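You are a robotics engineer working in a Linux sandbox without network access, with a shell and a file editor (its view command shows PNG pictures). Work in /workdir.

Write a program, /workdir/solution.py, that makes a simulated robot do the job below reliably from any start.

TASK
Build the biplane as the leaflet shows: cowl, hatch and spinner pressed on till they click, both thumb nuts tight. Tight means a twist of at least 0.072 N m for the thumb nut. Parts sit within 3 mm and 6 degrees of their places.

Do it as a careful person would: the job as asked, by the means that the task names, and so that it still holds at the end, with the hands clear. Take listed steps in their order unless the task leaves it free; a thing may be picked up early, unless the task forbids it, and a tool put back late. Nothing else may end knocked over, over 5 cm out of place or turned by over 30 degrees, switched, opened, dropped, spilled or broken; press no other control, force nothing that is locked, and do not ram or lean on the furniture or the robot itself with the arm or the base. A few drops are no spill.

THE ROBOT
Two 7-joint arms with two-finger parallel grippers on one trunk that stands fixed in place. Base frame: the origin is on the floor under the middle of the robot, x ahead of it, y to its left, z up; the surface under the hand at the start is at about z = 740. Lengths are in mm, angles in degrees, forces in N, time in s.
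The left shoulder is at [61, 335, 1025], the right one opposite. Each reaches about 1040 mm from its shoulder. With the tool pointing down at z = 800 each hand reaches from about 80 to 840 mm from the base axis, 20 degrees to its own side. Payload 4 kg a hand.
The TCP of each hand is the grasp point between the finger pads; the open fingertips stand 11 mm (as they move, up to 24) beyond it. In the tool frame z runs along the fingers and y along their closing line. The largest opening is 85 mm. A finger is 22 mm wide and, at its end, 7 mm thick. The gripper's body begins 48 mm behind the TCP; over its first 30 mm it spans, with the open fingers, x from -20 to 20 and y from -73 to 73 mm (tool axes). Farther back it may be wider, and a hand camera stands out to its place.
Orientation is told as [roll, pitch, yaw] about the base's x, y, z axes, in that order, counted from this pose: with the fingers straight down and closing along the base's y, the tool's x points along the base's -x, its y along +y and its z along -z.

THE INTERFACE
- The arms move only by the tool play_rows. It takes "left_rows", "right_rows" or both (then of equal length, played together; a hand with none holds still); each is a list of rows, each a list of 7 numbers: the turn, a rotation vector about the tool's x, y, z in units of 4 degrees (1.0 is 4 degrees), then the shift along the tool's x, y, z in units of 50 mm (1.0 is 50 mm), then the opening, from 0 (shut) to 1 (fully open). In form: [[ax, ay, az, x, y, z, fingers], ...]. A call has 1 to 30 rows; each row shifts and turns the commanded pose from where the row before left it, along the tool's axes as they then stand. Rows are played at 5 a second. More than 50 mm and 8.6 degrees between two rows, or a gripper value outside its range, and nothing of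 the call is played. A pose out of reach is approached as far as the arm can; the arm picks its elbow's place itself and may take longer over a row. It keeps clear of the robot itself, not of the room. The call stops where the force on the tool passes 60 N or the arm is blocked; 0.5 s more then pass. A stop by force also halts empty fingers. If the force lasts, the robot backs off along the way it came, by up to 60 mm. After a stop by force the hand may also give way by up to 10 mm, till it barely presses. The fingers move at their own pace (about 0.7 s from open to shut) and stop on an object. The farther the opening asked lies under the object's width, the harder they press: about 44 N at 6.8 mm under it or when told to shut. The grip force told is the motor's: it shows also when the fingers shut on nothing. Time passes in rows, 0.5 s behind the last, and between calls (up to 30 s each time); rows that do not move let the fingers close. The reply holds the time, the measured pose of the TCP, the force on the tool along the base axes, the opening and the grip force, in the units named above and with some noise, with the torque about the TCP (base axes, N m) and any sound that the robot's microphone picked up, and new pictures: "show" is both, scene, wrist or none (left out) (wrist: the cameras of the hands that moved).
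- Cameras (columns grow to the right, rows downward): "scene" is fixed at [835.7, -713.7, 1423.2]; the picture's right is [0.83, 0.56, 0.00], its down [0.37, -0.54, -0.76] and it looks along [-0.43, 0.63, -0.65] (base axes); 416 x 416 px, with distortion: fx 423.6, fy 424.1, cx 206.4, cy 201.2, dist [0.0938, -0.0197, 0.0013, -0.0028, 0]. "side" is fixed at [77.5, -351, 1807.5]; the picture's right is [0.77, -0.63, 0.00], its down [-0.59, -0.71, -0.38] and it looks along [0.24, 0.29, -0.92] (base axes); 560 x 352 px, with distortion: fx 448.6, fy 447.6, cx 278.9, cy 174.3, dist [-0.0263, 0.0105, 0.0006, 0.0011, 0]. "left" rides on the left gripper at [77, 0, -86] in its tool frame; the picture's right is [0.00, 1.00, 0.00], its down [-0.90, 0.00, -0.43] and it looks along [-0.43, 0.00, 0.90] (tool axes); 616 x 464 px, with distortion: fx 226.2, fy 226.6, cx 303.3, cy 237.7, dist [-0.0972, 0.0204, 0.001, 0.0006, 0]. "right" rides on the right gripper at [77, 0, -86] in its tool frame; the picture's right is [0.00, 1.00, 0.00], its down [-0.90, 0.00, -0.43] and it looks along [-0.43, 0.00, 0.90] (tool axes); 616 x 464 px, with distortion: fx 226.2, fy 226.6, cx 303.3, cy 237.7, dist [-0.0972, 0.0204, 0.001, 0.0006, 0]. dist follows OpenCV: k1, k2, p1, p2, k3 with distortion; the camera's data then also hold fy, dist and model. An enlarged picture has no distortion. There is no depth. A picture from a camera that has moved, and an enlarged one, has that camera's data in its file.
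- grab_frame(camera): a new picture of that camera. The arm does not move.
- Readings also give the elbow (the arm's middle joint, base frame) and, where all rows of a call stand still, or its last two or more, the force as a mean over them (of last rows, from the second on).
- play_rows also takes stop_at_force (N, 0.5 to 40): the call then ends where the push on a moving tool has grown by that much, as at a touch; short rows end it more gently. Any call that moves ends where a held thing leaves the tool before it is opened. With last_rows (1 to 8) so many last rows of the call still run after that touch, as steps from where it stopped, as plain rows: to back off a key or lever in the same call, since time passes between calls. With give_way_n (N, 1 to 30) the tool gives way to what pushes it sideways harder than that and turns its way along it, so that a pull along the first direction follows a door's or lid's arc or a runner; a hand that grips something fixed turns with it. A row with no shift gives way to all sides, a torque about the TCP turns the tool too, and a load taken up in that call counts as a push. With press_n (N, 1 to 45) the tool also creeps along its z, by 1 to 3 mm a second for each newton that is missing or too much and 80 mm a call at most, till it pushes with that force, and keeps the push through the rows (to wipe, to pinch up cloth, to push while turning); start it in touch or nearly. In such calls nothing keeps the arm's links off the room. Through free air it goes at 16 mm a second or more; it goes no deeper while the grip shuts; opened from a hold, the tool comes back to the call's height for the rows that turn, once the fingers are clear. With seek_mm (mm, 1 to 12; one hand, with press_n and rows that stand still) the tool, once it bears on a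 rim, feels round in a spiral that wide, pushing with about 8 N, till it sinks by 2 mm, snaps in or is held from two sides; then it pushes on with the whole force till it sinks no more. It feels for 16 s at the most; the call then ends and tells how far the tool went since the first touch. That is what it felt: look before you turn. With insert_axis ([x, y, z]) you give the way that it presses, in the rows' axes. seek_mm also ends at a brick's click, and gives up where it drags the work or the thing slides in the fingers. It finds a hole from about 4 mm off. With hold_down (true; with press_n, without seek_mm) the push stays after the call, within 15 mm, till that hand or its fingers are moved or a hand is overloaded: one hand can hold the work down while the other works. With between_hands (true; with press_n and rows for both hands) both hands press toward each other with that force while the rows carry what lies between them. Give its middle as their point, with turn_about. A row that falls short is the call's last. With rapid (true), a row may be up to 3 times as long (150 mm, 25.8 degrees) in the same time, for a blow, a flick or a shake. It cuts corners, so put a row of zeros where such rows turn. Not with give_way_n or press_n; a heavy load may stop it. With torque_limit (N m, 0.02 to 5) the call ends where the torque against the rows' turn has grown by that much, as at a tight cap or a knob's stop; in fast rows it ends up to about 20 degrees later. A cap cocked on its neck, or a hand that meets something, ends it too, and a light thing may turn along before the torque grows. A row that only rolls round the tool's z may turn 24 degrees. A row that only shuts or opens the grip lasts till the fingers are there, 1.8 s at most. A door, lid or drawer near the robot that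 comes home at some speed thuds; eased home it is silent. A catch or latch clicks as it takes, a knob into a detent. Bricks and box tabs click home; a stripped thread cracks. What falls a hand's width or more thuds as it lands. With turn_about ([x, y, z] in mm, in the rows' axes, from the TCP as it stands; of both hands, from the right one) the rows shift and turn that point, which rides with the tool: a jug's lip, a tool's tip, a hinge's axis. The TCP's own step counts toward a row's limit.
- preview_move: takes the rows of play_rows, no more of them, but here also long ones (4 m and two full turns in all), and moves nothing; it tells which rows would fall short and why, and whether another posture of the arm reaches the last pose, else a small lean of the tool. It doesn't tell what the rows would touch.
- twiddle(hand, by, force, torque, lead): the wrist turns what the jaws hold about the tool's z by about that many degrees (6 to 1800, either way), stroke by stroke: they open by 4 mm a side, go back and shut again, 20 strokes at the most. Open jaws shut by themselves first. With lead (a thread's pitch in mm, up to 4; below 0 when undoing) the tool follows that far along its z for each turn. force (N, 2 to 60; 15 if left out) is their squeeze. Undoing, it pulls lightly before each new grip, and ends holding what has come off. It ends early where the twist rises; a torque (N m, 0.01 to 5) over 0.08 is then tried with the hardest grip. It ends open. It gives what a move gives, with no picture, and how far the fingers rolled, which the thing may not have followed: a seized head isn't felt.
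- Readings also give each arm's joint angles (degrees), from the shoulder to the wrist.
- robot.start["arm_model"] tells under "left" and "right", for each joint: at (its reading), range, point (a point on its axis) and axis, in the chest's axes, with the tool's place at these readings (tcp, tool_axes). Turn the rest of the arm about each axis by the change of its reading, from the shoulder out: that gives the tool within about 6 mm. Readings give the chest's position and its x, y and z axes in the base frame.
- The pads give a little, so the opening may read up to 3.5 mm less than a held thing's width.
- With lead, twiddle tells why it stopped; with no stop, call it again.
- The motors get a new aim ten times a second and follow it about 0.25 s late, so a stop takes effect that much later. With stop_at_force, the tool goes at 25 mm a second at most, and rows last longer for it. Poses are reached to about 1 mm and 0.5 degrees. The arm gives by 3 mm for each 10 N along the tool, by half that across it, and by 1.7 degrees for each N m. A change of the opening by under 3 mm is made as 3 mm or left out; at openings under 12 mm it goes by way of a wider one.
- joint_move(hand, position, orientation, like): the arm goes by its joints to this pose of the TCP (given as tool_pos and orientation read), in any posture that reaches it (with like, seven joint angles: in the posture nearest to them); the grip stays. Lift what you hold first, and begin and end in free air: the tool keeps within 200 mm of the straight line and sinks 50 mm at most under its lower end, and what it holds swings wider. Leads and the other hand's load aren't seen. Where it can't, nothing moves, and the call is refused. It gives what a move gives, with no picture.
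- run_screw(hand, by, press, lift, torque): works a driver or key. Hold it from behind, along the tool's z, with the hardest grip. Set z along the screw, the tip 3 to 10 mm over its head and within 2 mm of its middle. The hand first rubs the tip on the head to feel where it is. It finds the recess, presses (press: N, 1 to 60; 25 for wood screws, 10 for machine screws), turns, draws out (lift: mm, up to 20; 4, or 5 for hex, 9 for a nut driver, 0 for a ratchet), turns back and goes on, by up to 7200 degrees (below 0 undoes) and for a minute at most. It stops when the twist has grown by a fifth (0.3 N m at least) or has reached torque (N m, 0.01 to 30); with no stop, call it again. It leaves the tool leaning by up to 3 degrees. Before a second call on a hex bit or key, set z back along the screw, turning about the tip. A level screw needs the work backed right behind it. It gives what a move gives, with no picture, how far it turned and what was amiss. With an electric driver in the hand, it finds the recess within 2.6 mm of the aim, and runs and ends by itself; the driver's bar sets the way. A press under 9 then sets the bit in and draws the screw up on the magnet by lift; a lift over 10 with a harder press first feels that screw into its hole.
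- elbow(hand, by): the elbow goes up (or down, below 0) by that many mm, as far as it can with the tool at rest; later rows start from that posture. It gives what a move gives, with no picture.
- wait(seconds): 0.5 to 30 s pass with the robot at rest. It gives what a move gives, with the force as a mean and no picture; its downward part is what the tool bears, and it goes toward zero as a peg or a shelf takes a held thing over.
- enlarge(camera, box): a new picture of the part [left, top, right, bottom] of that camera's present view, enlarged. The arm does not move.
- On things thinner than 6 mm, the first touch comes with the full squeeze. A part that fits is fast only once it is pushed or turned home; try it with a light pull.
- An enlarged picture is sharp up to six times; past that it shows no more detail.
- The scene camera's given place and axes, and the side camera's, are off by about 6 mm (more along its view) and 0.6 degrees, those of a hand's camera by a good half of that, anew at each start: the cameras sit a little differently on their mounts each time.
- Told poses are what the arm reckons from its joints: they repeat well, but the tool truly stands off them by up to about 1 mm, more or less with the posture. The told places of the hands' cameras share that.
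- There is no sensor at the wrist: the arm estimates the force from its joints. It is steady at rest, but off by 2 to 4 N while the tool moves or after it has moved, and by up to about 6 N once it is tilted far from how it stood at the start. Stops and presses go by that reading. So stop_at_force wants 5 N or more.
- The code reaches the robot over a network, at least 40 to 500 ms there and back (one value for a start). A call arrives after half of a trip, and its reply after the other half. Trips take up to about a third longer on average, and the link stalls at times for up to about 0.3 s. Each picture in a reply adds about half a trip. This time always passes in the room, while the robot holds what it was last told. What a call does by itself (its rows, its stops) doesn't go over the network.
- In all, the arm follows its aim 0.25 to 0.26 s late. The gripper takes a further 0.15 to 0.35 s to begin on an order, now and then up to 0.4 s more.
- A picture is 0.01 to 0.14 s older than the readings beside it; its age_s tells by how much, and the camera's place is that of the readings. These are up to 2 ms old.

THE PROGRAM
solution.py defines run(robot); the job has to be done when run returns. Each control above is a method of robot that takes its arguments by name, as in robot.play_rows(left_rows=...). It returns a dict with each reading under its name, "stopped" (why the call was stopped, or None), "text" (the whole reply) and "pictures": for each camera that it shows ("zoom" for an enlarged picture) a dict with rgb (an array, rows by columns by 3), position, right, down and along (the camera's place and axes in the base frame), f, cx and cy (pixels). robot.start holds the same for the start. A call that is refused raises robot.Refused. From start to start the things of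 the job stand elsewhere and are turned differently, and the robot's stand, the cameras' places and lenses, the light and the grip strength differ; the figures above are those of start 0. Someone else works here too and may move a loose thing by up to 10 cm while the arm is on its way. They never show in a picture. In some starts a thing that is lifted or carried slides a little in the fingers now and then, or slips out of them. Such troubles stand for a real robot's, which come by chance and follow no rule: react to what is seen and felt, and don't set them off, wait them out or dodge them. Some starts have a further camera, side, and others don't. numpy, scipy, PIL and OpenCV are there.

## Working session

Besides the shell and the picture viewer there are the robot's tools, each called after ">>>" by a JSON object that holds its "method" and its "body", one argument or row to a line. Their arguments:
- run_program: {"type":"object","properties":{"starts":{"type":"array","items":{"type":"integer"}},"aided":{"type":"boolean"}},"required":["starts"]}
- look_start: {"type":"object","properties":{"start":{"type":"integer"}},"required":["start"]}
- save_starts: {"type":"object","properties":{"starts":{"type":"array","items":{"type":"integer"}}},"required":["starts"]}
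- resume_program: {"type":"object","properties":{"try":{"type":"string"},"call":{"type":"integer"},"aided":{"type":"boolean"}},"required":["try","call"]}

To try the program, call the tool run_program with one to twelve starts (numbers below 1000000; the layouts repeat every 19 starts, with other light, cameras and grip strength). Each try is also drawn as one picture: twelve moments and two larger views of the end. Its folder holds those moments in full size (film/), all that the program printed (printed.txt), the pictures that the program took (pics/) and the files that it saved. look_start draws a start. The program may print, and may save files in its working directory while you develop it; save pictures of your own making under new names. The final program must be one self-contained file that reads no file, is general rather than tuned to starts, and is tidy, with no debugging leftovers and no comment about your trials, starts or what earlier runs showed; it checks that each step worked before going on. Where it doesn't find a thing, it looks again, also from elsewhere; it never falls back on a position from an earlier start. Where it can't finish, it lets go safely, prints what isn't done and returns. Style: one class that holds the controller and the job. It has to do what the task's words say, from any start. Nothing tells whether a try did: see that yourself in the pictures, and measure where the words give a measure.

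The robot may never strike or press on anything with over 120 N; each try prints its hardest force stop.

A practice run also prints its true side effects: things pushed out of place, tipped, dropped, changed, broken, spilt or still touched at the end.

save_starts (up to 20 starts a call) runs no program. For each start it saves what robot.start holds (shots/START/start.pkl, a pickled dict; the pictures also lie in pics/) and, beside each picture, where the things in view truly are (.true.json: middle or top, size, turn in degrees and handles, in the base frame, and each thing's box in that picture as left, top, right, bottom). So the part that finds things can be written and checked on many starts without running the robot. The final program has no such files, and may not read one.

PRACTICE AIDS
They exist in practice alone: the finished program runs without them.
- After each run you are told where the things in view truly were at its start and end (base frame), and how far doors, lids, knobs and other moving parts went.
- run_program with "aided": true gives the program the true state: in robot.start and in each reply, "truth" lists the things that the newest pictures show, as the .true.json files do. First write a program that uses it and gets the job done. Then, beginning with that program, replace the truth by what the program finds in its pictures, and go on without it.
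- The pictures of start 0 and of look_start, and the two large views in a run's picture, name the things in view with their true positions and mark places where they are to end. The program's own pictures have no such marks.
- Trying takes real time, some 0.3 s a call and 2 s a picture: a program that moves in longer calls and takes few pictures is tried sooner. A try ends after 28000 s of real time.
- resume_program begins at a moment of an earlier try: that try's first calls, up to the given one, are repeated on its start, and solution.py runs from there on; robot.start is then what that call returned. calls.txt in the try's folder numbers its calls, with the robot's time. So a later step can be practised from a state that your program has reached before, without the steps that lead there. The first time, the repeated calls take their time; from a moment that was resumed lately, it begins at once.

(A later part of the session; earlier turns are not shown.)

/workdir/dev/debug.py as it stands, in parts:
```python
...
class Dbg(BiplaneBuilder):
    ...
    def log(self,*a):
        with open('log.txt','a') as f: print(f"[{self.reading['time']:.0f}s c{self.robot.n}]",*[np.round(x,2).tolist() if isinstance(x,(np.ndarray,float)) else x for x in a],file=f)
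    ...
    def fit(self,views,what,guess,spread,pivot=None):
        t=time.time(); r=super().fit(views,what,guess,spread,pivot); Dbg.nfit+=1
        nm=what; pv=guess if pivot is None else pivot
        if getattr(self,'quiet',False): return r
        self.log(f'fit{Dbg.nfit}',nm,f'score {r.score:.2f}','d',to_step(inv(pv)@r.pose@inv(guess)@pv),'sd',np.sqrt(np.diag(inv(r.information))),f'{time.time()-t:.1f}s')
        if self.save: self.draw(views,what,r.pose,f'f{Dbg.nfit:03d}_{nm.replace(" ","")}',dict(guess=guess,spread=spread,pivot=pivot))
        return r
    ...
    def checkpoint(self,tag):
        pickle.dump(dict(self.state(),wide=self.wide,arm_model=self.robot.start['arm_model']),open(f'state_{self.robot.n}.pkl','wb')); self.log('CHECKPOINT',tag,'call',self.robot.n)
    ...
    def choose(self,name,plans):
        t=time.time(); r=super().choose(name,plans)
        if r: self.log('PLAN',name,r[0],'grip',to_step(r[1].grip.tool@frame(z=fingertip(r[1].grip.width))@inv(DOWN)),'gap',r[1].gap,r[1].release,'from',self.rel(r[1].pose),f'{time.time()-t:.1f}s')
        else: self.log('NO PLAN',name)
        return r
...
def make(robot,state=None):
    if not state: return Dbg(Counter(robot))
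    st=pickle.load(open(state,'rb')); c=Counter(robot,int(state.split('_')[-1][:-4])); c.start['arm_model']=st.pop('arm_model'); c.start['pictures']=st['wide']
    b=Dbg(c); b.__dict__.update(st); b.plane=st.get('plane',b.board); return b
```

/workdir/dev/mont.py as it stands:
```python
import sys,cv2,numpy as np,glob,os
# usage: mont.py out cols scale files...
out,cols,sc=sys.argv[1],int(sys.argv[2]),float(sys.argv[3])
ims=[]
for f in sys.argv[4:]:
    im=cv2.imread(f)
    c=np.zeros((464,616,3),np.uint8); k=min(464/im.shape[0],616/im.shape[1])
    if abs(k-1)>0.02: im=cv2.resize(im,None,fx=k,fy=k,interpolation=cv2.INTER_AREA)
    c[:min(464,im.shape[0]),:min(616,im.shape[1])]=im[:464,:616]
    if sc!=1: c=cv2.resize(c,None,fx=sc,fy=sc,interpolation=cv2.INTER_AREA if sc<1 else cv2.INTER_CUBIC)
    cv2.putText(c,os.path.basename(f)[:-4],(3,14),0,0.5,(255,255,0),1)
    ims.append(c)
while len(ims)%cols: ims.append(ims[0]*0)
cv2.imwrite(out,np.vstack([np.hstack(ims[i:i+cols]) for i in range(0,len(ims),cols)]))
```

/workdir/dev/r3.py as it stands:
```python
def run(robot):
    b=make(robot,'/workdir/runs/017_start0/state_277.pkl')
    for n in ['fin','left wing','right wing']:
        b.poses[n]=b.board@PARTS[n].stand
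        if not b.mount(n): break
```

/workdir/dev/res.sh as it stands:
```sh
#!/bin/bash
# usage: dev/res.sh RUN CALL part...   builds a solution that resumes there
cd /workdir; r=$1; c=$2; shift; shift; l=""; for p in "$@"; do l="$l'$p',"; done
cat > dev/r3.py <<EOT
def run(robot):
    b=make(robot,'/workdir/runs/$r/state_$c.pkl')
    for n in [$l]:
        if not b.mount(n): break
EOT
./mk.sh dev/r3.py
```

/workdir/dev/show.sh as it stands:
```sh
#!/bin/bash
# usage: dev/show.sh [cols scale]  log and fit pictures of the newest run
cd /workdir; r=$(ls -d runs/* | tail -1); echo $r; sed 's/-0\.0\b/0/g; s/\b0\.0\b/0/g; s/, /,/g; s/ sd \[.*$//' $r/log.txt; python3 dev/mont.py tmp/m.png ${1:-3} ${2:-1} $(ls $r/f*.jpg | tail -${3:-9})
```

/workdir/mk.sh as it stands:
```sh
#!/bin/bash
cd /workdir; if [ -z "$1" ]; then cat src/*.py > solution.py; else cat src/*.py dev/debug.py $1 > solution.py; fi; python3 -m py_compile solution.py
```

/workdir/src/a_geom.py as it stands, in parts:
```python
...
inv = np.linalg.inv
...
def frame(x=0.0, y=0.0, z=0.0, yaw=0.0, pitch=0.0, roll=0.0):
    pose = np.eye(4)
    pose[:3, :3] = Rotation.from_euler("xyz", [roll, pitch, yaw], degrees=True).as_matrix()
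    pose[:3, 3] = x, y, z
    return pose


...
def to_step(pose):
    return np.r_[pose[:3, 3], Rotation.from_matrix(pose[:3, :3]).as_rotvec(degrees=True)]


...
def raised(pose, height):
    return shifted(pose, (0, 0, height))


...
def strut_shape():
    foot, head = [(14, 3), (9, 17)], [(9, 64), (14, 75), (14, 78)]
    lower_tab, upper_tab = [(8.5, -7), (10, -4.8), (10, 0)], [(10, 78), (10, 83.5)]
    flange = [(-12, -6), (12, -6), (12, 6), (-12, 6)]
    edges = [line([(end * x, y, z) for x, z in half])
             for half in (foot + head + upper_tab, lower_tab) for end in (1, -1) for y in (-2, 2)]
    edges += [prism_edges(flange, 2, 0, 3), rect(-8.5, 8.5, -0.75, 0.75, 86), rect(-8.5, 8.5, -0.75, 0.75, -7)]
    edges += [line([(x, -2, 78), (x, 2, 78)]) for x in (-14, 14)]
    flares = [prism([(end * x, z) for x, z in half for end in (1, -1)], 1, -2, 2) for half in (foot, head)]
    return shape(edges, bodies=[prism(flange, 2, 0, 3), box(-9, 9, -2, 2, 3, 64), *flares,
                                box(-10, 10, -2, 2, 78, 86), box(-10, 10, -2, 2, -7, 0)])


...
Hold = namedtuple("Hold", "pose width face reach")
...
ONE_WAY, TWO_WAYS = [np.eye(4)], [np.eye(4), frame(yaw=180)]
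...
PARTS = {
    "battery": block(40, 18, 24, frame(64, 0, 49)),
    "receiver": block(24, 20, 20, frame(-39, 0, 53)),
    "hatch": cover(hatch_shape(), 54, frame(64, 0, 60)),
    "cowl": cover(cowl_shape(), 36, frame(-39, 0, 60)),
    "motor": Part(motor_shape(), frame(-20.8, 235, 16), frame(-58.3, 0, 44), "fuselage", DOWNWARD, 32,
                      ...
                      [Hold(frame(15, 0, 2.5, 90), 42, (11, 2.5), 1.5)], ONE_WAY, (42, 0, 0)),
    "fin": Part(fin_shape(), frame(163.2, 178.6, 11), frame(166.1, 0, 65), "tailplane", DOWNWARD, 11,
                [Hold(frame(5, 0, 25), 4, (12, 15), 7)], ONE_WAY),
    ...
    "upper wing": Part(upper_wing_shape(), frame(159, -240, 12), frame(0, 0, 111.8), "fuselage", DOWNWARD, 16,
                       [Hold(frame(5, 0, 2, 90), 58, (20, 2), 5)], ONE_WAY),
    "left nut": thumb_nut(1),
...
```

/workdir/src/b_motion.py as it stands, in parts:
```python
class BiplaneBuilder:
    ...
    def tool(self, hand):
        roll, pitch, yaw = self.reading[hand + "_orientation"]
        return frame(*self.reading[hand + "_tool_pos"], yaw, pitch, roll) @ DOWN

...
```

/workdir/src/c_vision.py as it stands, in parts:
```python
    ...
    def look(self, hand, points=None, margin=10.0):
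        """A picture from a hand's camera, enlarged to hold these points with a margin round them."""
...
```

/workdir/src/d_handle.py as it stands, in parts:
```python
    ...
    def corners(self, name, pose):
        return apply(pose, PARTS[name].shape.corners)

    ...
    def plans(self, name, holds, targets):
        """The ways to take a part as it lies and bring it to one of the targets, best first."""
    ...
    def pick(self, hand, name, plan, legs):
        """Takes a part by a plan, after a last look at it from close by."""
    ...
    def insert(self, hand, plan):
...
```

View /workdir/tmp/m.png

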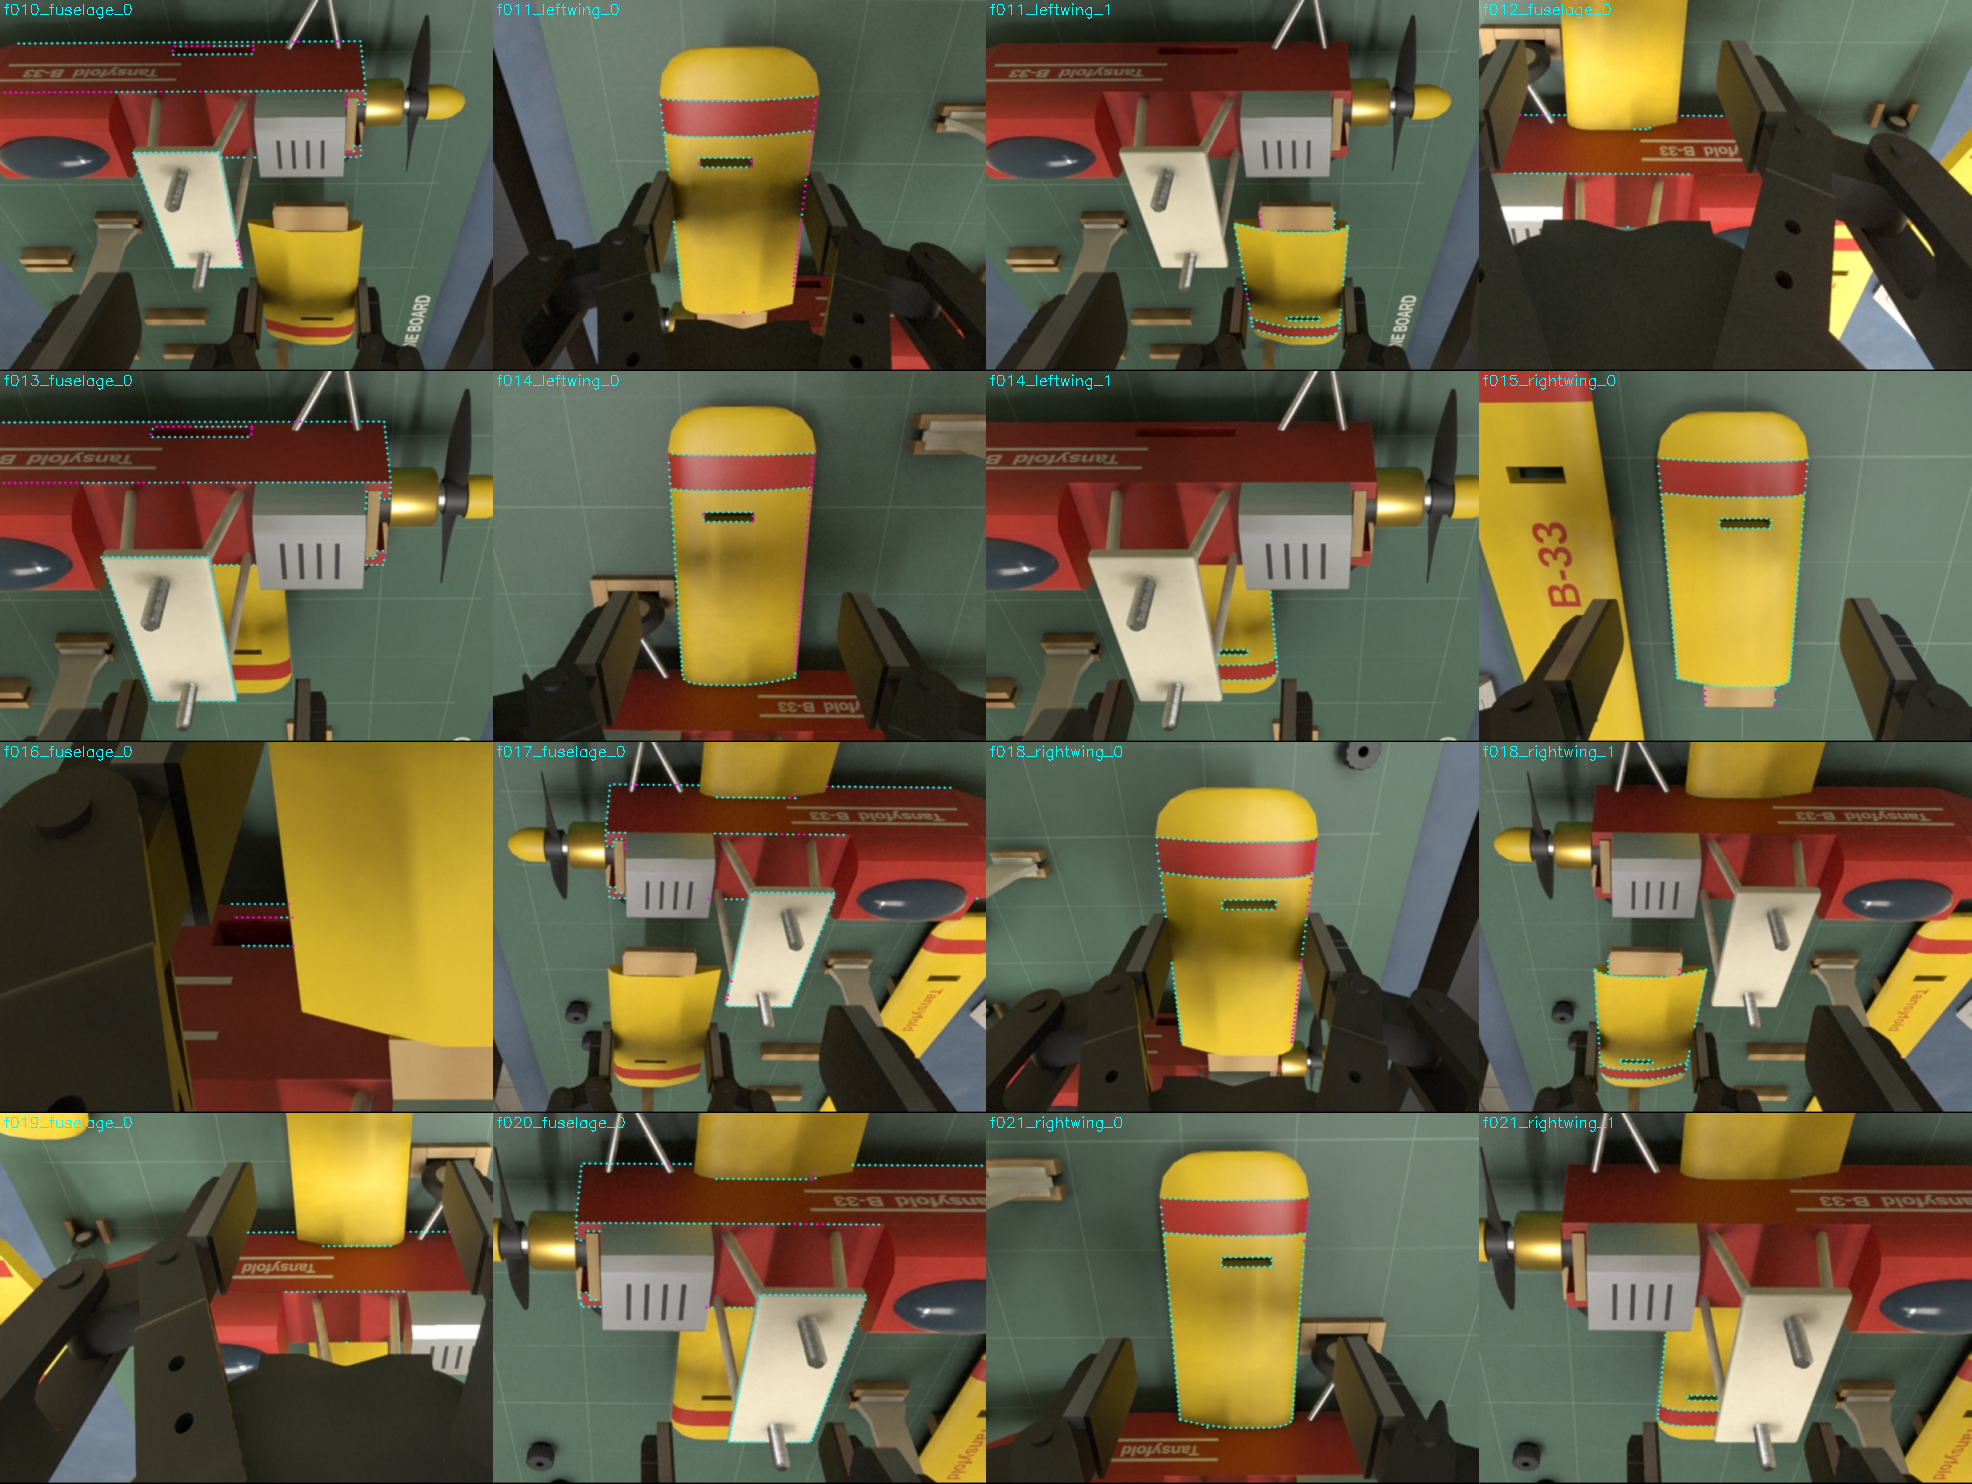

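```bash
cd /workdir && sed -i 's/frame(166.1, 0, 65), "tailplane", DOWNWARD, 11/frame(166.3, 0, 66), "tailplane", DOWNWARD, 12/' src/a_geom.py && dev/res.sh 019_start0 379 "left strut" "right strut"
```

```text
(no output)
```

>>> {"method": "resume_program", "body": {
  "try": "runs/019_start0",
  "call": 379
}}

```text
start 0: the program ran to its end; ended at 624 s after 69 calls; force stops 0; side effects: none; picture: runs/020_start0/film.png
truly, at the start (base frame, mm): lower wing middle [543.0, 232.0, 768.0], turned -90.0 degrees; lower wing middle [463.0, -361.0, 768.0], turned -90.0 degrees; wing strut middle [476.0, 70.0, 799.0], turned -90.0 degrees; wing strut middle [476.0, -200.0, 799.0], turned -90.0 degrees; upper wing middle [543.0, -305.0, 768.0], turned -90.0 degrees; tailplane middle [464.0, 240.0, 766.0], turned -90.0 degrees; tail fin middle [545.0, 114.0, 781.0], turned -90.0 degrees; micro receiver middle [249.0, 130.0, 762.0], turned 160.0 degrees; two-cell battery middle [358.0, -392.0, 764.0], turned -167.0 degrees; nose motor middle [337.0, 170.0, 768.0], turned -90.0 degrees; small propeller middle [359.0, 270.0, 782.0], turned -90.0 degrees; thumb nut middle [276.0, -262.0, 758.0], turned 121.0 degrees; thumb nut middle [285.0, -307.0, 758.0], turned 47.0 degrees; top cowl middle [555.0, 23.0, 761.0], turned -97.0 degrees; canopy hatch middle [378.0, -231.0, 766.0], turned -68.0 degrees; spinner cone middle [319.0, -405.0, 781.0], turned -90.0 degrees
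truly, at the end (base frame, mm): lower wing middle [385.0, 13.0, 779.0], turned -90.0 degrees; lower wing middle [385.0, -140.0, 779.0], turned -90.0 degrees; wing strut middle [380.0, 46.0, 822.0], turned -90.0 degrees; wing strut middle [381.0, -173.0, 822.0], turned -90.0 degrees; upper wing middle [543.0, -305.0, 768.0], turned -90.0 degrees; tailplane middle [543.0, -63.0, 814.0], turned -90.0 degrees; tail fin middle [548.0, -63.0, 834.0], turned -90.0 degrees; nose motor middle [300.0, -64.0, 796.0], turned -90.0 degrees; small propeller middle [288.0, -64.0, 795.0], turned -90.0 degrees; thumb nut middle [276.0, -262.0, 758.0], turned 121.0 degrees; thumb nut middle [285.0, -307.0, 758.0], turned 47.0 degrees; top cowl middle [341.0, -63.0, 821.0], turned -90.0 degrees; canopy hatch middle [444.0, -63.0, 826.0], turned -90.0 degrees; spinner cone middle [275.0, -64.0, 795.0], turned -90.0 degrees; biplane fuselage middle [437.0, -63.0, 816.0], turned -90.0 degrees; biplane board middle [408.0, -65.0, 764.0], turned -90.0 degrees
```

```bash
cd /workdir && dev/show.sh 4 0.8 18
```

```text
runs/020_start0
[530s c379] ==== MOUNT left strut
[533s c383] PLAN left strut left grip [0,0,42.0,0,0,0] gap 16 10 from [97.0,135.0,8.0,0,0,0] 1.3s
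[543s c387] fit1 left strut score 0.84 d [1.04,0.48,0.03,-0.03,0.02,-0.47]
[549s c390] fingers left 0 -> 4.1 39.8 F [0.3,0.6,1.4]
[557s c395] watch True [110.82,-38.93,205.15] [0.2,-21.9,114.9]
[558s c397] fit2 left wing score 0.93 d [0.43,-0.72,0.47,0.02,-0.16,0.07]
[558s c399] fit3 left wing score 0.98 d [-0.56,-0.82,-0.22,0.12,0.12,0.09]
[558s c399] fit4 left strut score 0.82 d [0.8,0.18,-1.51,-0.09,0.78,0.12]
[568s c406] push 6 free left [-0.84,-0.13,-0.2] dF [-1.3,0.1,1.3] w 4.1
[569s c407] RELEASE left strut rel seat [0.84,-0.06,-5.05,-1.71,-0.52,0]
[570s c408] fingers left 14 -> 14.0 0 F [0,-0.8,-0.5]
[573s c411] fit5 left wing score 0.94 d [0.06,-0.32,-0.16,0.16,0.16,-0.17]
[573s c413] fit6 left wing score 0.67 d [0.42,-0.45,-0.71,0.06,0.12,0.06]
[573s c413] fit7 left strut score 0.82 d [-1.04,-0.3,0.09,0.17,0.19,-0.1]
[573s c413] ==== DONE left strut True rel seat [-0.85,-0.63,-1.51,-1.4,-0.27,-0.05]
[573s c413] CHECKPOINT left strut call 413
[573s c413] ==== MOUNT right strut
[583s c418] PLAN right strut right grip [0,0,42.0,0,0,0] gap 16 10 from [97.0,-135.0,8.0,0,0,0] 2.5s
[593s c422] fit8 right strut score 0.92 d [-0.19,0.25,-0.01,-0.07,0.02,0.1]
[599s c425] fingers right 0 -> 4.1 39.7 F [-0.7,-0.1,-1.5]
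[606s c430] watch True [39.72,59.89,204.46] [0.1,-21.7,-89.9]
[607s c432] fit9 right wing score 0.96 d [0.17,-0.56,0.45,-0.01,-0.17,0]
[607s c434] fit10 right wing score 1.00 d [0.78,0.04,0.03,-0.03,-0.06,-0.08]
[607s c434] fit11 right strut score 0.80 d [-0.07,0.34,-0.98,-0.05,0.08,0.04]
[618s c441] push 6 free left [-0.68,0.38,-0.49] dF [0,0.9,1.1] w 4.1
[619s c442] RELEASE right strut rel seat [1.3,-1.4,-4.61,1.45,-0.32,0.42]
[620s c443] fingers right 14 -> 14.0 0 F [0,1.1,-1.0]
[623s c446] fit12 right wing score 0.97 d [0.3,-0.14,-0.11,-0.08,0.11,0.25]
[623s c448] fit13 right wing score 0.92 d [0.82,-0.03,0.03,0,0,-0.02]
[623s c448] fit14 right strut score 0.90 d [-0.05,0.18,-0.34,0.01,0.11,0.19]
[623s c448] ==== DONE right strut True rel seat [0.96,-1.01,-1.65,1.44,0,0.68]
[623s c448] CHECKPOINT right strut call 448
```

View /workdir/tmp/m.png

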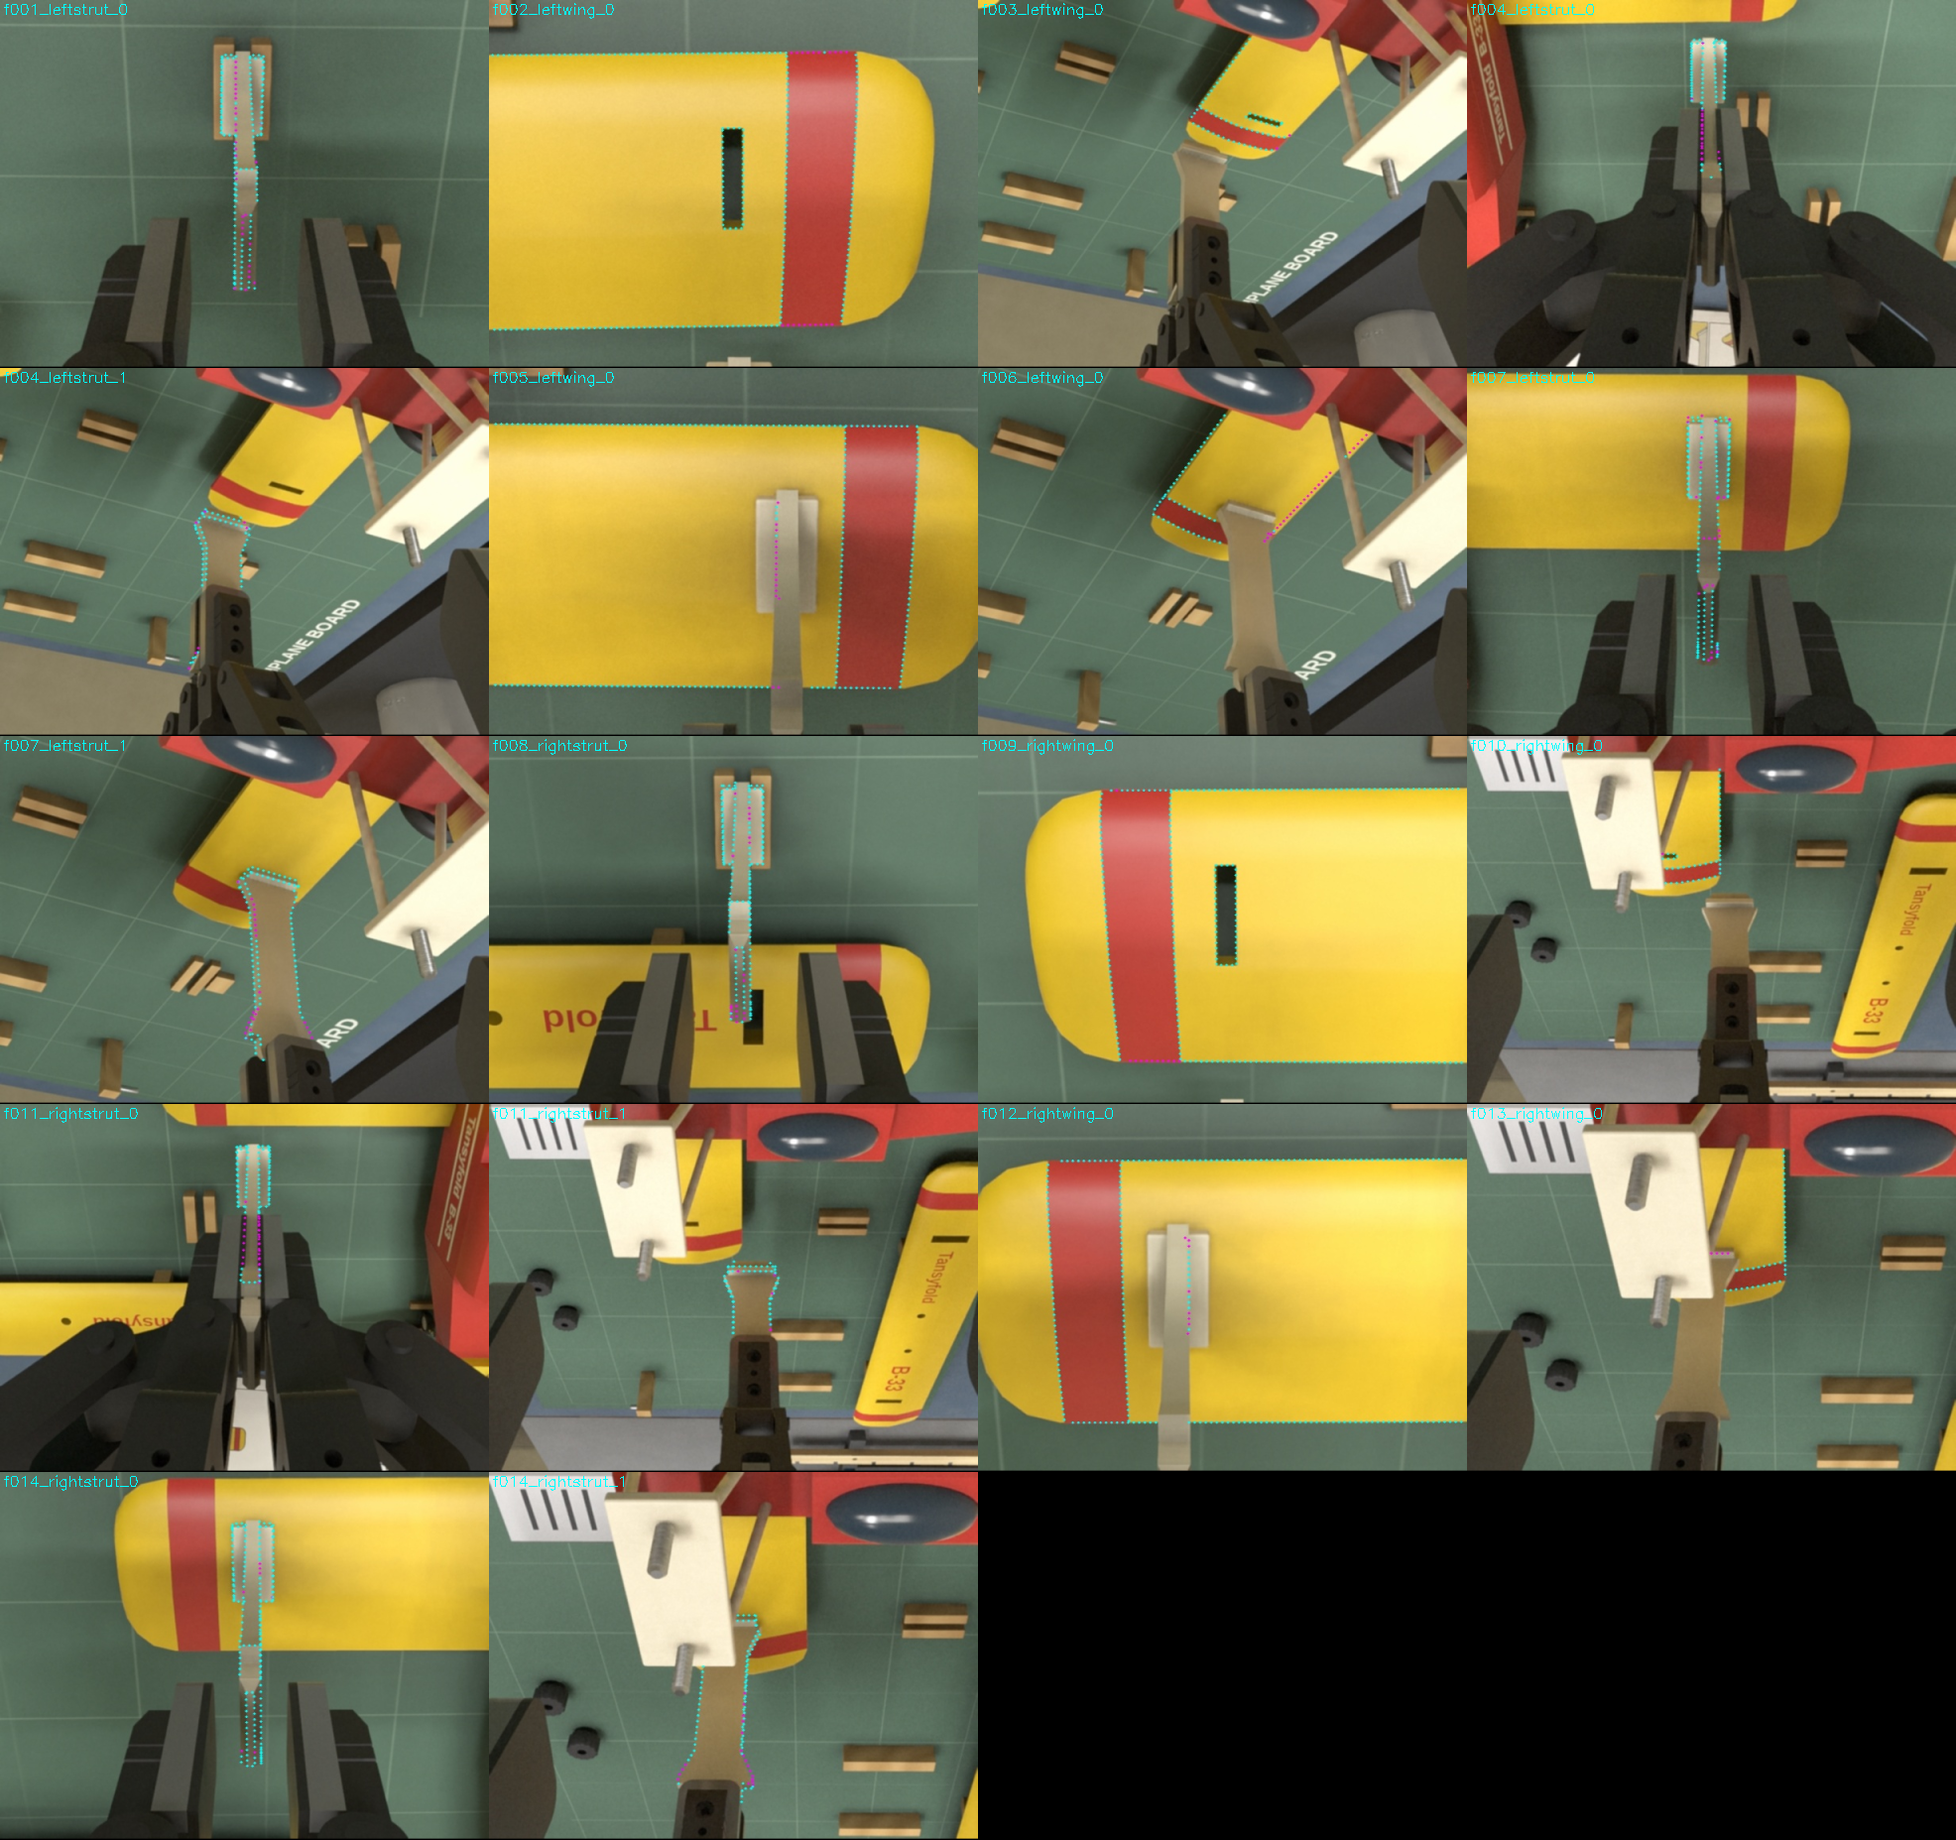

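```bash
cd /workdir && python3 - <<'E'
s=open('src/a_geom.py').read()
s=s.replace("[(9, 64), (14, 75), (14, 78)]","[(9, 64), (14, 78)]")
s=s.replace("[Hold(frame(5, 0, 2, 90), 58, (20, 2), 5)], ONE_WAY),","[Hold(frame(5, 0, 2, 90), 58, (20, 2), 5)], ONE_WAY, (-55, 0, 0)),")
open('src/a_geom.py','w').write(s)
E
dev/res.sh 020_start0 448 "upper wing"
```

```text
(no output)
```

>>> {"method": "resume_program", "body": {
  "try": "runs/020_start0",
  "call": 448
}}

```text
start 0: the program ran to its end; ended at 672 s after 35 calls; force stops 0; side effects: none; picture: runs/021_start0/film.png
truly, at the start (base frame, mm): lower wing middle [543.0, 232.0, 768.0], turned -90.0 degrees; lower wing middle [463.0, -361.0, 768.0], turned -90.0 degrees; wing strut middle [476.0, 70.0, 799.0], turned -90.0 degrees; wing strut middle [476.0, -200.0, 799.0], turned -90.0 degrees; upper wing middle [543.0, -305.0, 768.0], turned -90.0 degrees; tailplane middle [464.0, 240.0, 766.0], turned -90.0 degrees; tail fin middle [545.0, 114.0, 781.0], turned -90.0 degrees; micro receiver middle [249.0, 130.0, 762.0], turned 160.0 degrees; two-cell battery middle [358.0, -392.0, 764.0], turned -167.0 degrees; nose motor middle [337.0, 170.0, 768.0], turned -90.0 degrees; small propeller middle [359.0, 270.0, 782.0], turned -90.0 degrees; thumb nut middle [276.0, -262.0, 758.0], turned 121.0 degrees; thumb nut middle [285.0, -307.0, 758.0], turned 47.0 degrees; top cowl middle [555.0, 23.0, 761.0], turned -97.0 degrees; canopy hatch middle [378.0, -231.0, 766.0], turned -68.0 degrees; spinner cone middle [319.0, -405.0, 781.0], turned -90.0 degrees
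truly, at the end (base frame, mm): lower wing middle [385.0, 13.0, 779.0], turned -90.0 degrees; lower wing middle [385.0, -140.0, 779.0], turned -90.0 degrees; wing strut middle [380.0, 45.0, 822.0], turned -90.0 degrees; wing strut middle [381.0, -172.0, 822.0], turned -90.0 degrees; upper wing middle [385.0, -63.0, 868.0], turned -89.0 degrees; tailplane middle [543.0, -63.0, 814.0], turned -90.0 degrees; tail fin middle [548.0, -63.0, 834.0], turned -90.0 degrees; nose motor middle [300.0, -64.0, 796.0], turned -90.0 degrees; small propeller middle [288.0, -64.0, 795.0], turned -90.0 degrees; thumb nut middle [276.0, -262.0, 758.0], turned 121.0 degrees; thumb nut middle [285.0, -307.0, 758.0], turned 47.0 degrees; top cowl middle [341.0, -63.0, 821.0], turned -90.0 degrees; canopy hatch middle [444.0, -63.0, 826.0], turned -90.0 degrees; spinner cone middle [275.0, -64.0, 795.0], turned -90.0 degrees; biplane fuselage middle [437.0, -63.0, 816.0], turned -90.0 degrees; biplane board middle [408.0, -65.0, 764.0], turned -90.0 degrees
```

```bash
cd /workdir && dev/show.sh 3 1 9
```

```text
runs/021_start0
[624s c448] ==== MOUNT upper wing
[627s c452] PLAN upper wing right grip [5.0,0,-3.0,0,0,90.0] gap 16 10 from [159.0,-240.0,12.0,0,0,0] 1.3s
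[638s c456] fit1 upper wing score 0.95 d [-1.01,-0.08,0.7,-0.28,-0.15,-0.01]
[643s c459] fingers right 0 -> 58.1 43.7 F [-0.4,-0.4,-1.8]
[652s c464] watch True [-55.01,167.89,245.72] [0,-21.8,-89.6]
[653s c466] fit2 fuselage score 0.84 d [-0.17,-0.5,0.04,-0.12,-0.09,0.26]
[653s c468] fit3 fuselage score 0.93 d [0.38,0.29,0.95,-0.04,-0.23,-0.1]
[653s c468] fit4 upper wing score 0.93 d [-0.59,0.33,-0.19,0.03,-0.61,0.05]
[666s c476] push 6 stopped left [-0.24,0,-5.15] dF [1.3,0.7,-0.3] w 58.1
[667s c477] RELEASE upper wing rel seat [0.07,0.26,1.19,0.12,-0.13,0.35]
[668s c478] fingers right 68 -> 68.3 0 F [0.2,0.8,-1.8]
[671s c481] fit5 fuselage score 0.80 d [-0.36,0.12,0.02,-0.14,-0.04,-0.05]
[671s c483] fit6 fuselage score 0.96 d [0.47,-0.06,0.4,-0.1,-0.23,-0.08]
[671s c483] fit7 upper wing score 0.96 d [0.76,0.15,1.45,0.3,-0.45,0.48]
[671s c483] ==== DONE upper wing True rel seat [0.67,0.43,1.47,0.16,-0.49,0.48]
[671s c483] CHECKPOINT upper wing call 483
```

View /workdir/tmp/m.png

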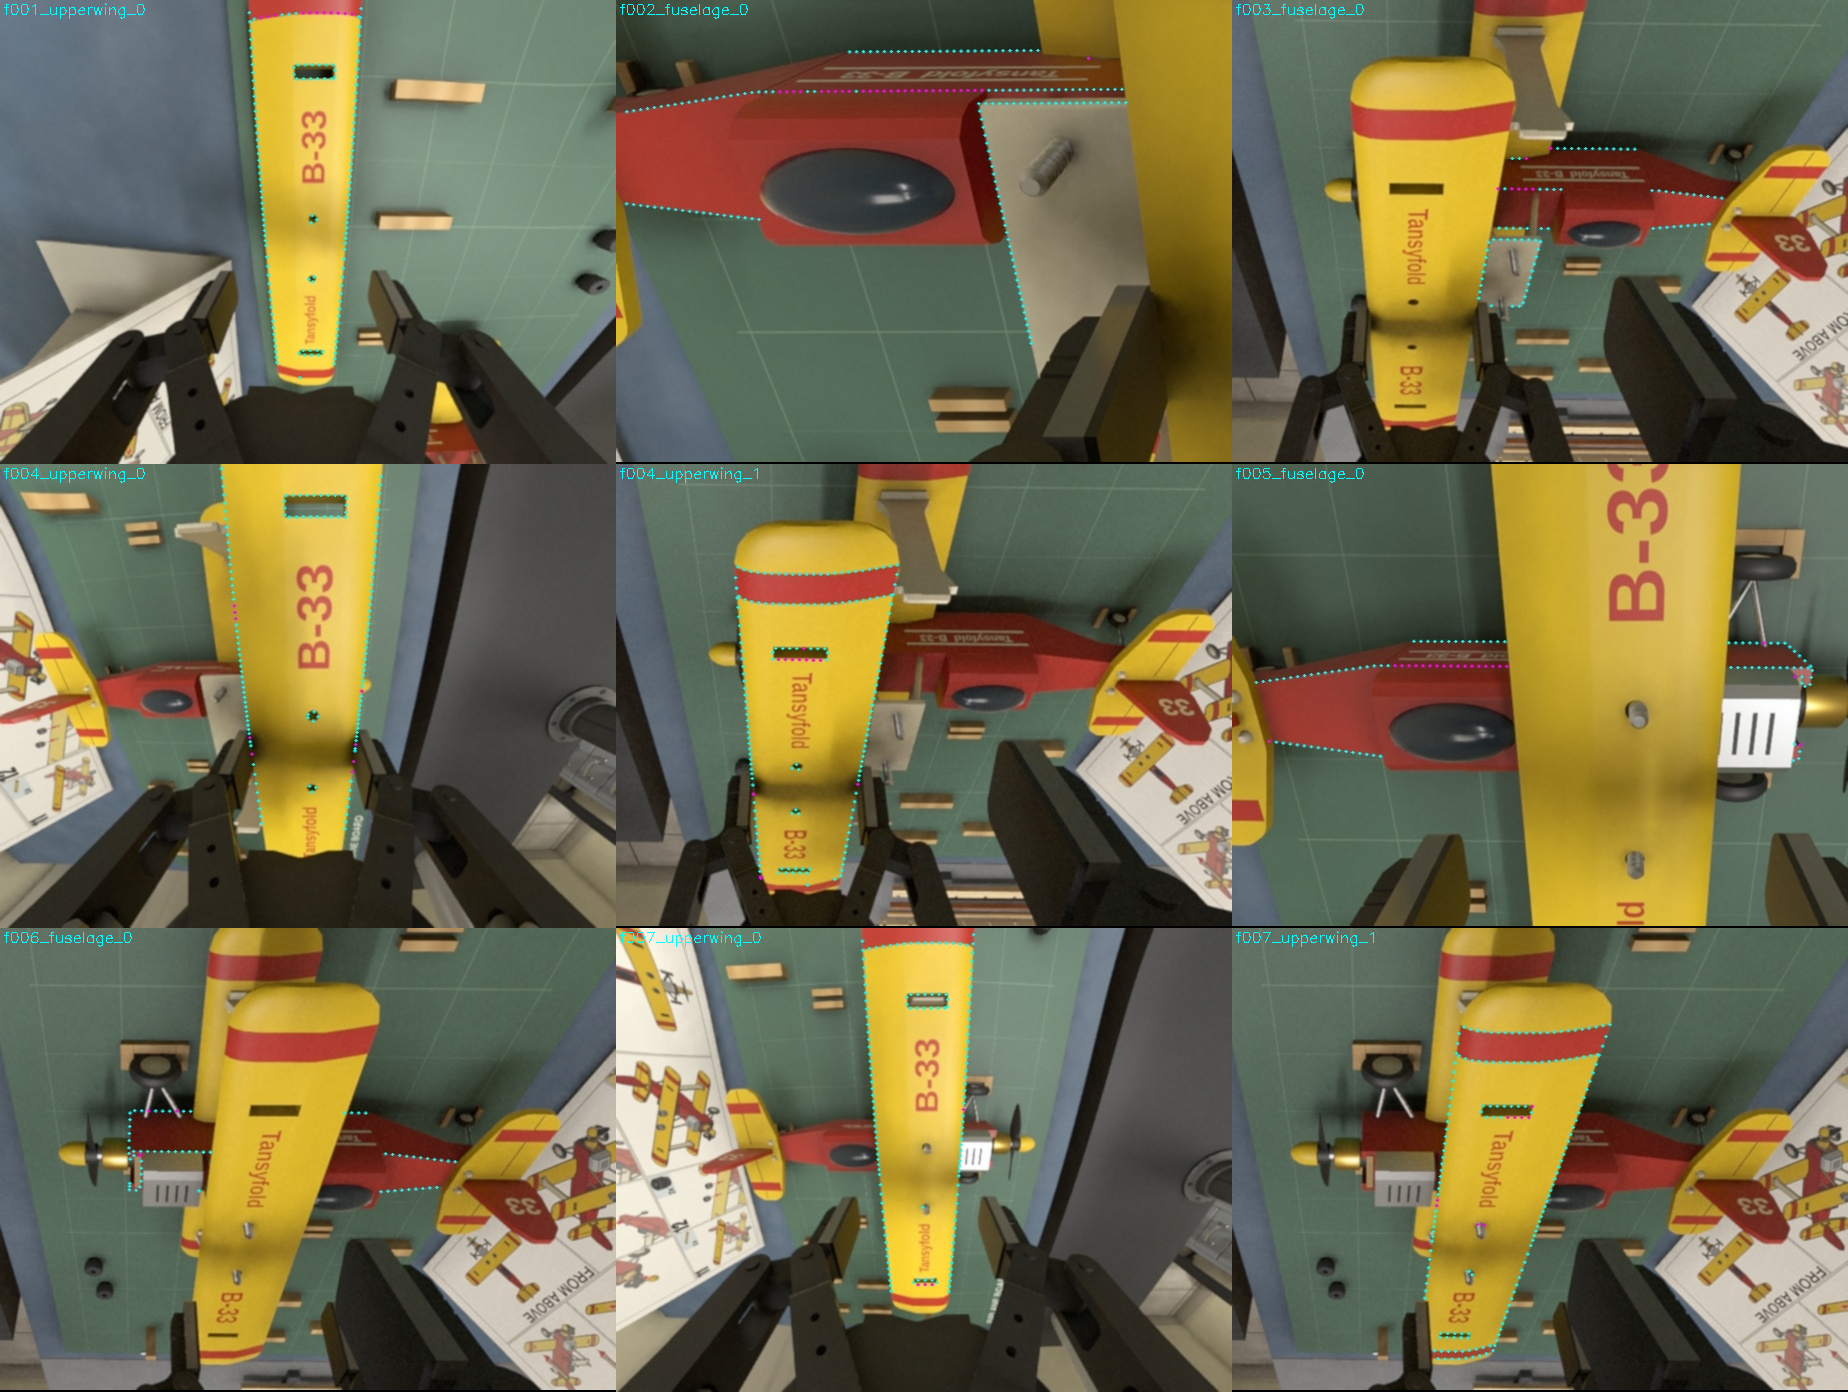

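```bash
cd /workdir && cat > dev/r3.py <<'E'
def run(robot):
    b=make(robot,'/workdir/runs/021_start0/state_483.pkl')
    name='left nut'; part=PARTS[name]
    PARTS[name]=part=part._replace(onto='upper wing')
    targets=[(b.plane@part.seat,lambda tools: 10*(1-tools[:,:3,0]@np.array([0,-1,0])))]
    hand,plan,legs=b.choose(name,b.plans(name,part.holds[:1],targets))
    b.pick(hand,name,plan,legs)
    b.insert(hand,plan)
    b.log('rel seat',to_step(inv(b.plane@part.seat)@b.tool(hand)@b.held[hand][1]))
    b.checkpoint('nut on stud')
    for k in range(3):
        z=b.tool(hand)[2,3]
        b.reading=b.robot.twiddle(hand=hand,by=720,force=15,torque=0.075,lead=0.8)
        print(b.reading['text']); b.log('dz',b.tool(hand)[2,3]-z)
        v=b.look('left',b.corners(name,b.plane@part.seat),15); b.fit([v],name,raised(b.plane@part.seat,3),(1,1,3,1,1,1))
E
./mk.sh dev/r3.py
```

```text
(no output)
```

>>> {"method": "resume_program", "body": {
  "try": "runs/021_start0",
  "call": 483
}}

```text
start 0: the program ran to its end; ended at 889 s after 35 calls; force stops 0; side effects: none; picture: runs/022_start0/film.png
truly, at the start (base frame, mm): lower wing middle [543.0, 232.0, 768.0], turned -90.0 degrees; lower wing middle [463.0, -361.0, 768.0], turned -90.0 degrees; wing strut middle [476.0, 70.0, 799.0], turned -90.0 degrees; wing strut middle [476.0, -200.0, 799.0], turned -90.0 degrees; upper wing middle [543.0, -305.0, 768.0], turned -90.0 degrees; tailplane middle [464.0, 240.0, 766.0], turned -90.0 degrees; tail fin middle [545.0, 114.0, 781.0], turned -90.0 degrees; micro receiver middle [249.0, 130.0, 762.0], turned 160.0 degrees; two-cell battery middle [358.0, -392.0, 764.0], turned -167.0 degrees; nose motor middle [337.0, 170.0, 768.0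], turned -90.0 degrees; small propeller middle [359.0, 270.0, 782.0], turned -90.0 degrees; thumb nut middle [276.0, -262.0, 758.0], turned 121.0 degrees; thumb nut middle [285.0, -307.0, 758.0], turned 47.0 degrees; top cowl middle [555.0, 23.0, 761.0], turned -97.0 degrees; canopy hatch middle [378.0, -231.0, 766.0], turned -68.0 degrees; spinner cone middle [319.0, -405.0, 781.0], turned -90.0 degrees
truly, at the end (base frame, mm): lower wing middle [382.0, 13.0, 780.0], turned -89.0 degrees; lower wing middle [385.0, -140.0, 779.0], turned -89.0 degrees; wing strut middle [377.0, 45.0, 823.0], turned -89.0 degrees; wing strut middle [380.0, -172.0, 822.0], turned -89.0 degrees; upper wing middle [384.0, -64.0, 868.0], turned -89.0 degrees; tailplane middle [541.0, -62.0, 815.0], turned -89.0 degrees; tail fin middle [546.0, -62.0, 835.0], turned -89.0 degrees; nose motor middle [299.0, -64.0, 796.0], turned -89.0 degrees; small propeller middle [287.0, -64.0, 796.0], turned -89.0 degrees; thumb nut middle [378.0, -40.0, 879.0], turned 114.0 degrees; thumb nut middle [285.0, -307.0, 758.0], turned 47.0 degrees; top cowl middle [339.0, -64.0, 821.0], turned -89.0 degrees; canopy hatch middle [442.0, -63.0, 826.0], turned -89.0 degrees; spinner cone middle [274.0, -64.0, 796.0], turned -89.0 degrees; biplane fuselage middle [436.0, -63.0, 816.0], turned -89.0 degrees; biplane board middle [408.0, -65.0, 764.0], turned -90.0 degrees
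time: 760.5
left_tool_pos: [477.8, 111.3, 997.8]
left_orientation: [0.0, -21.9, -114.6]
left_ft_force: [1.6, 1.0, -0.6]
left_mean force: [1.72, 0.98, -0.61]
left_ft_torque: [0.06, 0.32, -0.4]
left_grip_width: 85.3
left_gripper_force: 0.0
left_joint angles: [-13.2, 33.4, -44.6, 84.2, 0.9, 70.0, -91.9]
left_elbow: [280.0, 388.9, 1377.9]
right_tool_pos: [378.7, -39.8, 903.5]
right_orientation: [-0.3, 1.0, -179.3]
right_ft_force: [-0.6, -0.3, -0.3]
right_mean force: [-0.49, -0.6, -0.77]
right_ft_torque: [0.04, 0.07, -0.19]
right_grip_width: 25.9
right_gripper_force: 0.1
right_joint angles: [32.6, 25.9, -13.8, 102.5, 8.3, 51.5, -49.5]
right_elbow: [217.0, -236.0, 1403.9]
chest position: [-0.2, 0.0, 1024.9]
chest axes: [[1.0, 0.0, 0.0], [0.0, 1.0, 0.0], [0.0, 0.0, 1.0]]
fingers rolled: 720.0
strokes: 5
time: 821.2
left_tool_pos: [477.8, 111.2, 997.8]
left_orientation: [0.0, -21.9, -114.6]
left_ft_force: [1.4, 1.8, -1.3]
left_mean force: [1.4, 1.77, -1.25]
left_ft_torque: [-0.24, 0.32, -0.16]
left_grip_width: 85.3
left_gripper_force: 0.0
left_joint angles: [-13.1, 33.4, -44.4, 84.2, 0.9, 70.1, -91.8]
left_elbow: [280.1, 389.2, 1379.0]
right_tool_pos: [377.2, -39.8, 903.6]
right_orientation: [-1.0, 0.9, -179.5]
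right_ft_force: [0.2, -0.3, -0.3]
right_mean force: [0.26, -0.39, -0.7]
right_ft_torque: [-0.04, 0.26, -0.09]
right_grip_width: 25.9
right_gripper_force: 0.0
right_joint angles: [53.7, 24.8, 16.0, 104.0, -8.9, 51.0, -33.1]
right_elbow: [170.1, -190.1, 1406.1]
chest position: [-0.2, 0.0, 1024.9]
chest axes: [[1.0, 0.0, 0.0], [0.0, 1.0, 0.0], [0.0, 0.0, 1.0]]
fingers rolled: 720.0
strokes: 6
time: 888.4
left_tool_pos: [477.8, 111.2, 997.8]
left_orientation: [0.0, -21.9, -114.6]
left_ft_force: [0.6, -0.3, -0.6]
left_mean force: [0.53, -0.2, -0.69]
left_ft_torque: [0.06, 0.07, -0.12]
left_grip_width: 85.3
left_gripper_force: 0.0
left_joint angles: [-13.0, 33.3, -44.3, 84.2, 0.8, 70.0, -91.8]
left_elbow: [280.0, 388.0, 1378.8]
right_tool_pos: [376.3, -40.7, 905.0]
right_orientation: [-1.2, 1.1, 177.9]
right_ft_force: [0.4, -0.2, 0.1]
right_mean force: [0.39, -0.2, -0.01]
right_ft_torque: [-0.07, 0.31, -0.06]
right_grip_width: 25.9
right_gripper_force: 0.1
right_joint angles: [54.5, 24.5, 17.0, 104.3, -9.2, 50.9, -35.5]
right_elbow: [167.0, -190.0, 1406.9]
chest position: [-0.2, 0.0, 1024.9]
chest axes: [[1.0, 0.0, 0.0], [0.0, 1.0, 0.0], [0.0, 0.0, 1.0]]
fingers rolled: 710.0
strokes: 7
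stopped: the twist at the wrist rose to the torque asked for
```

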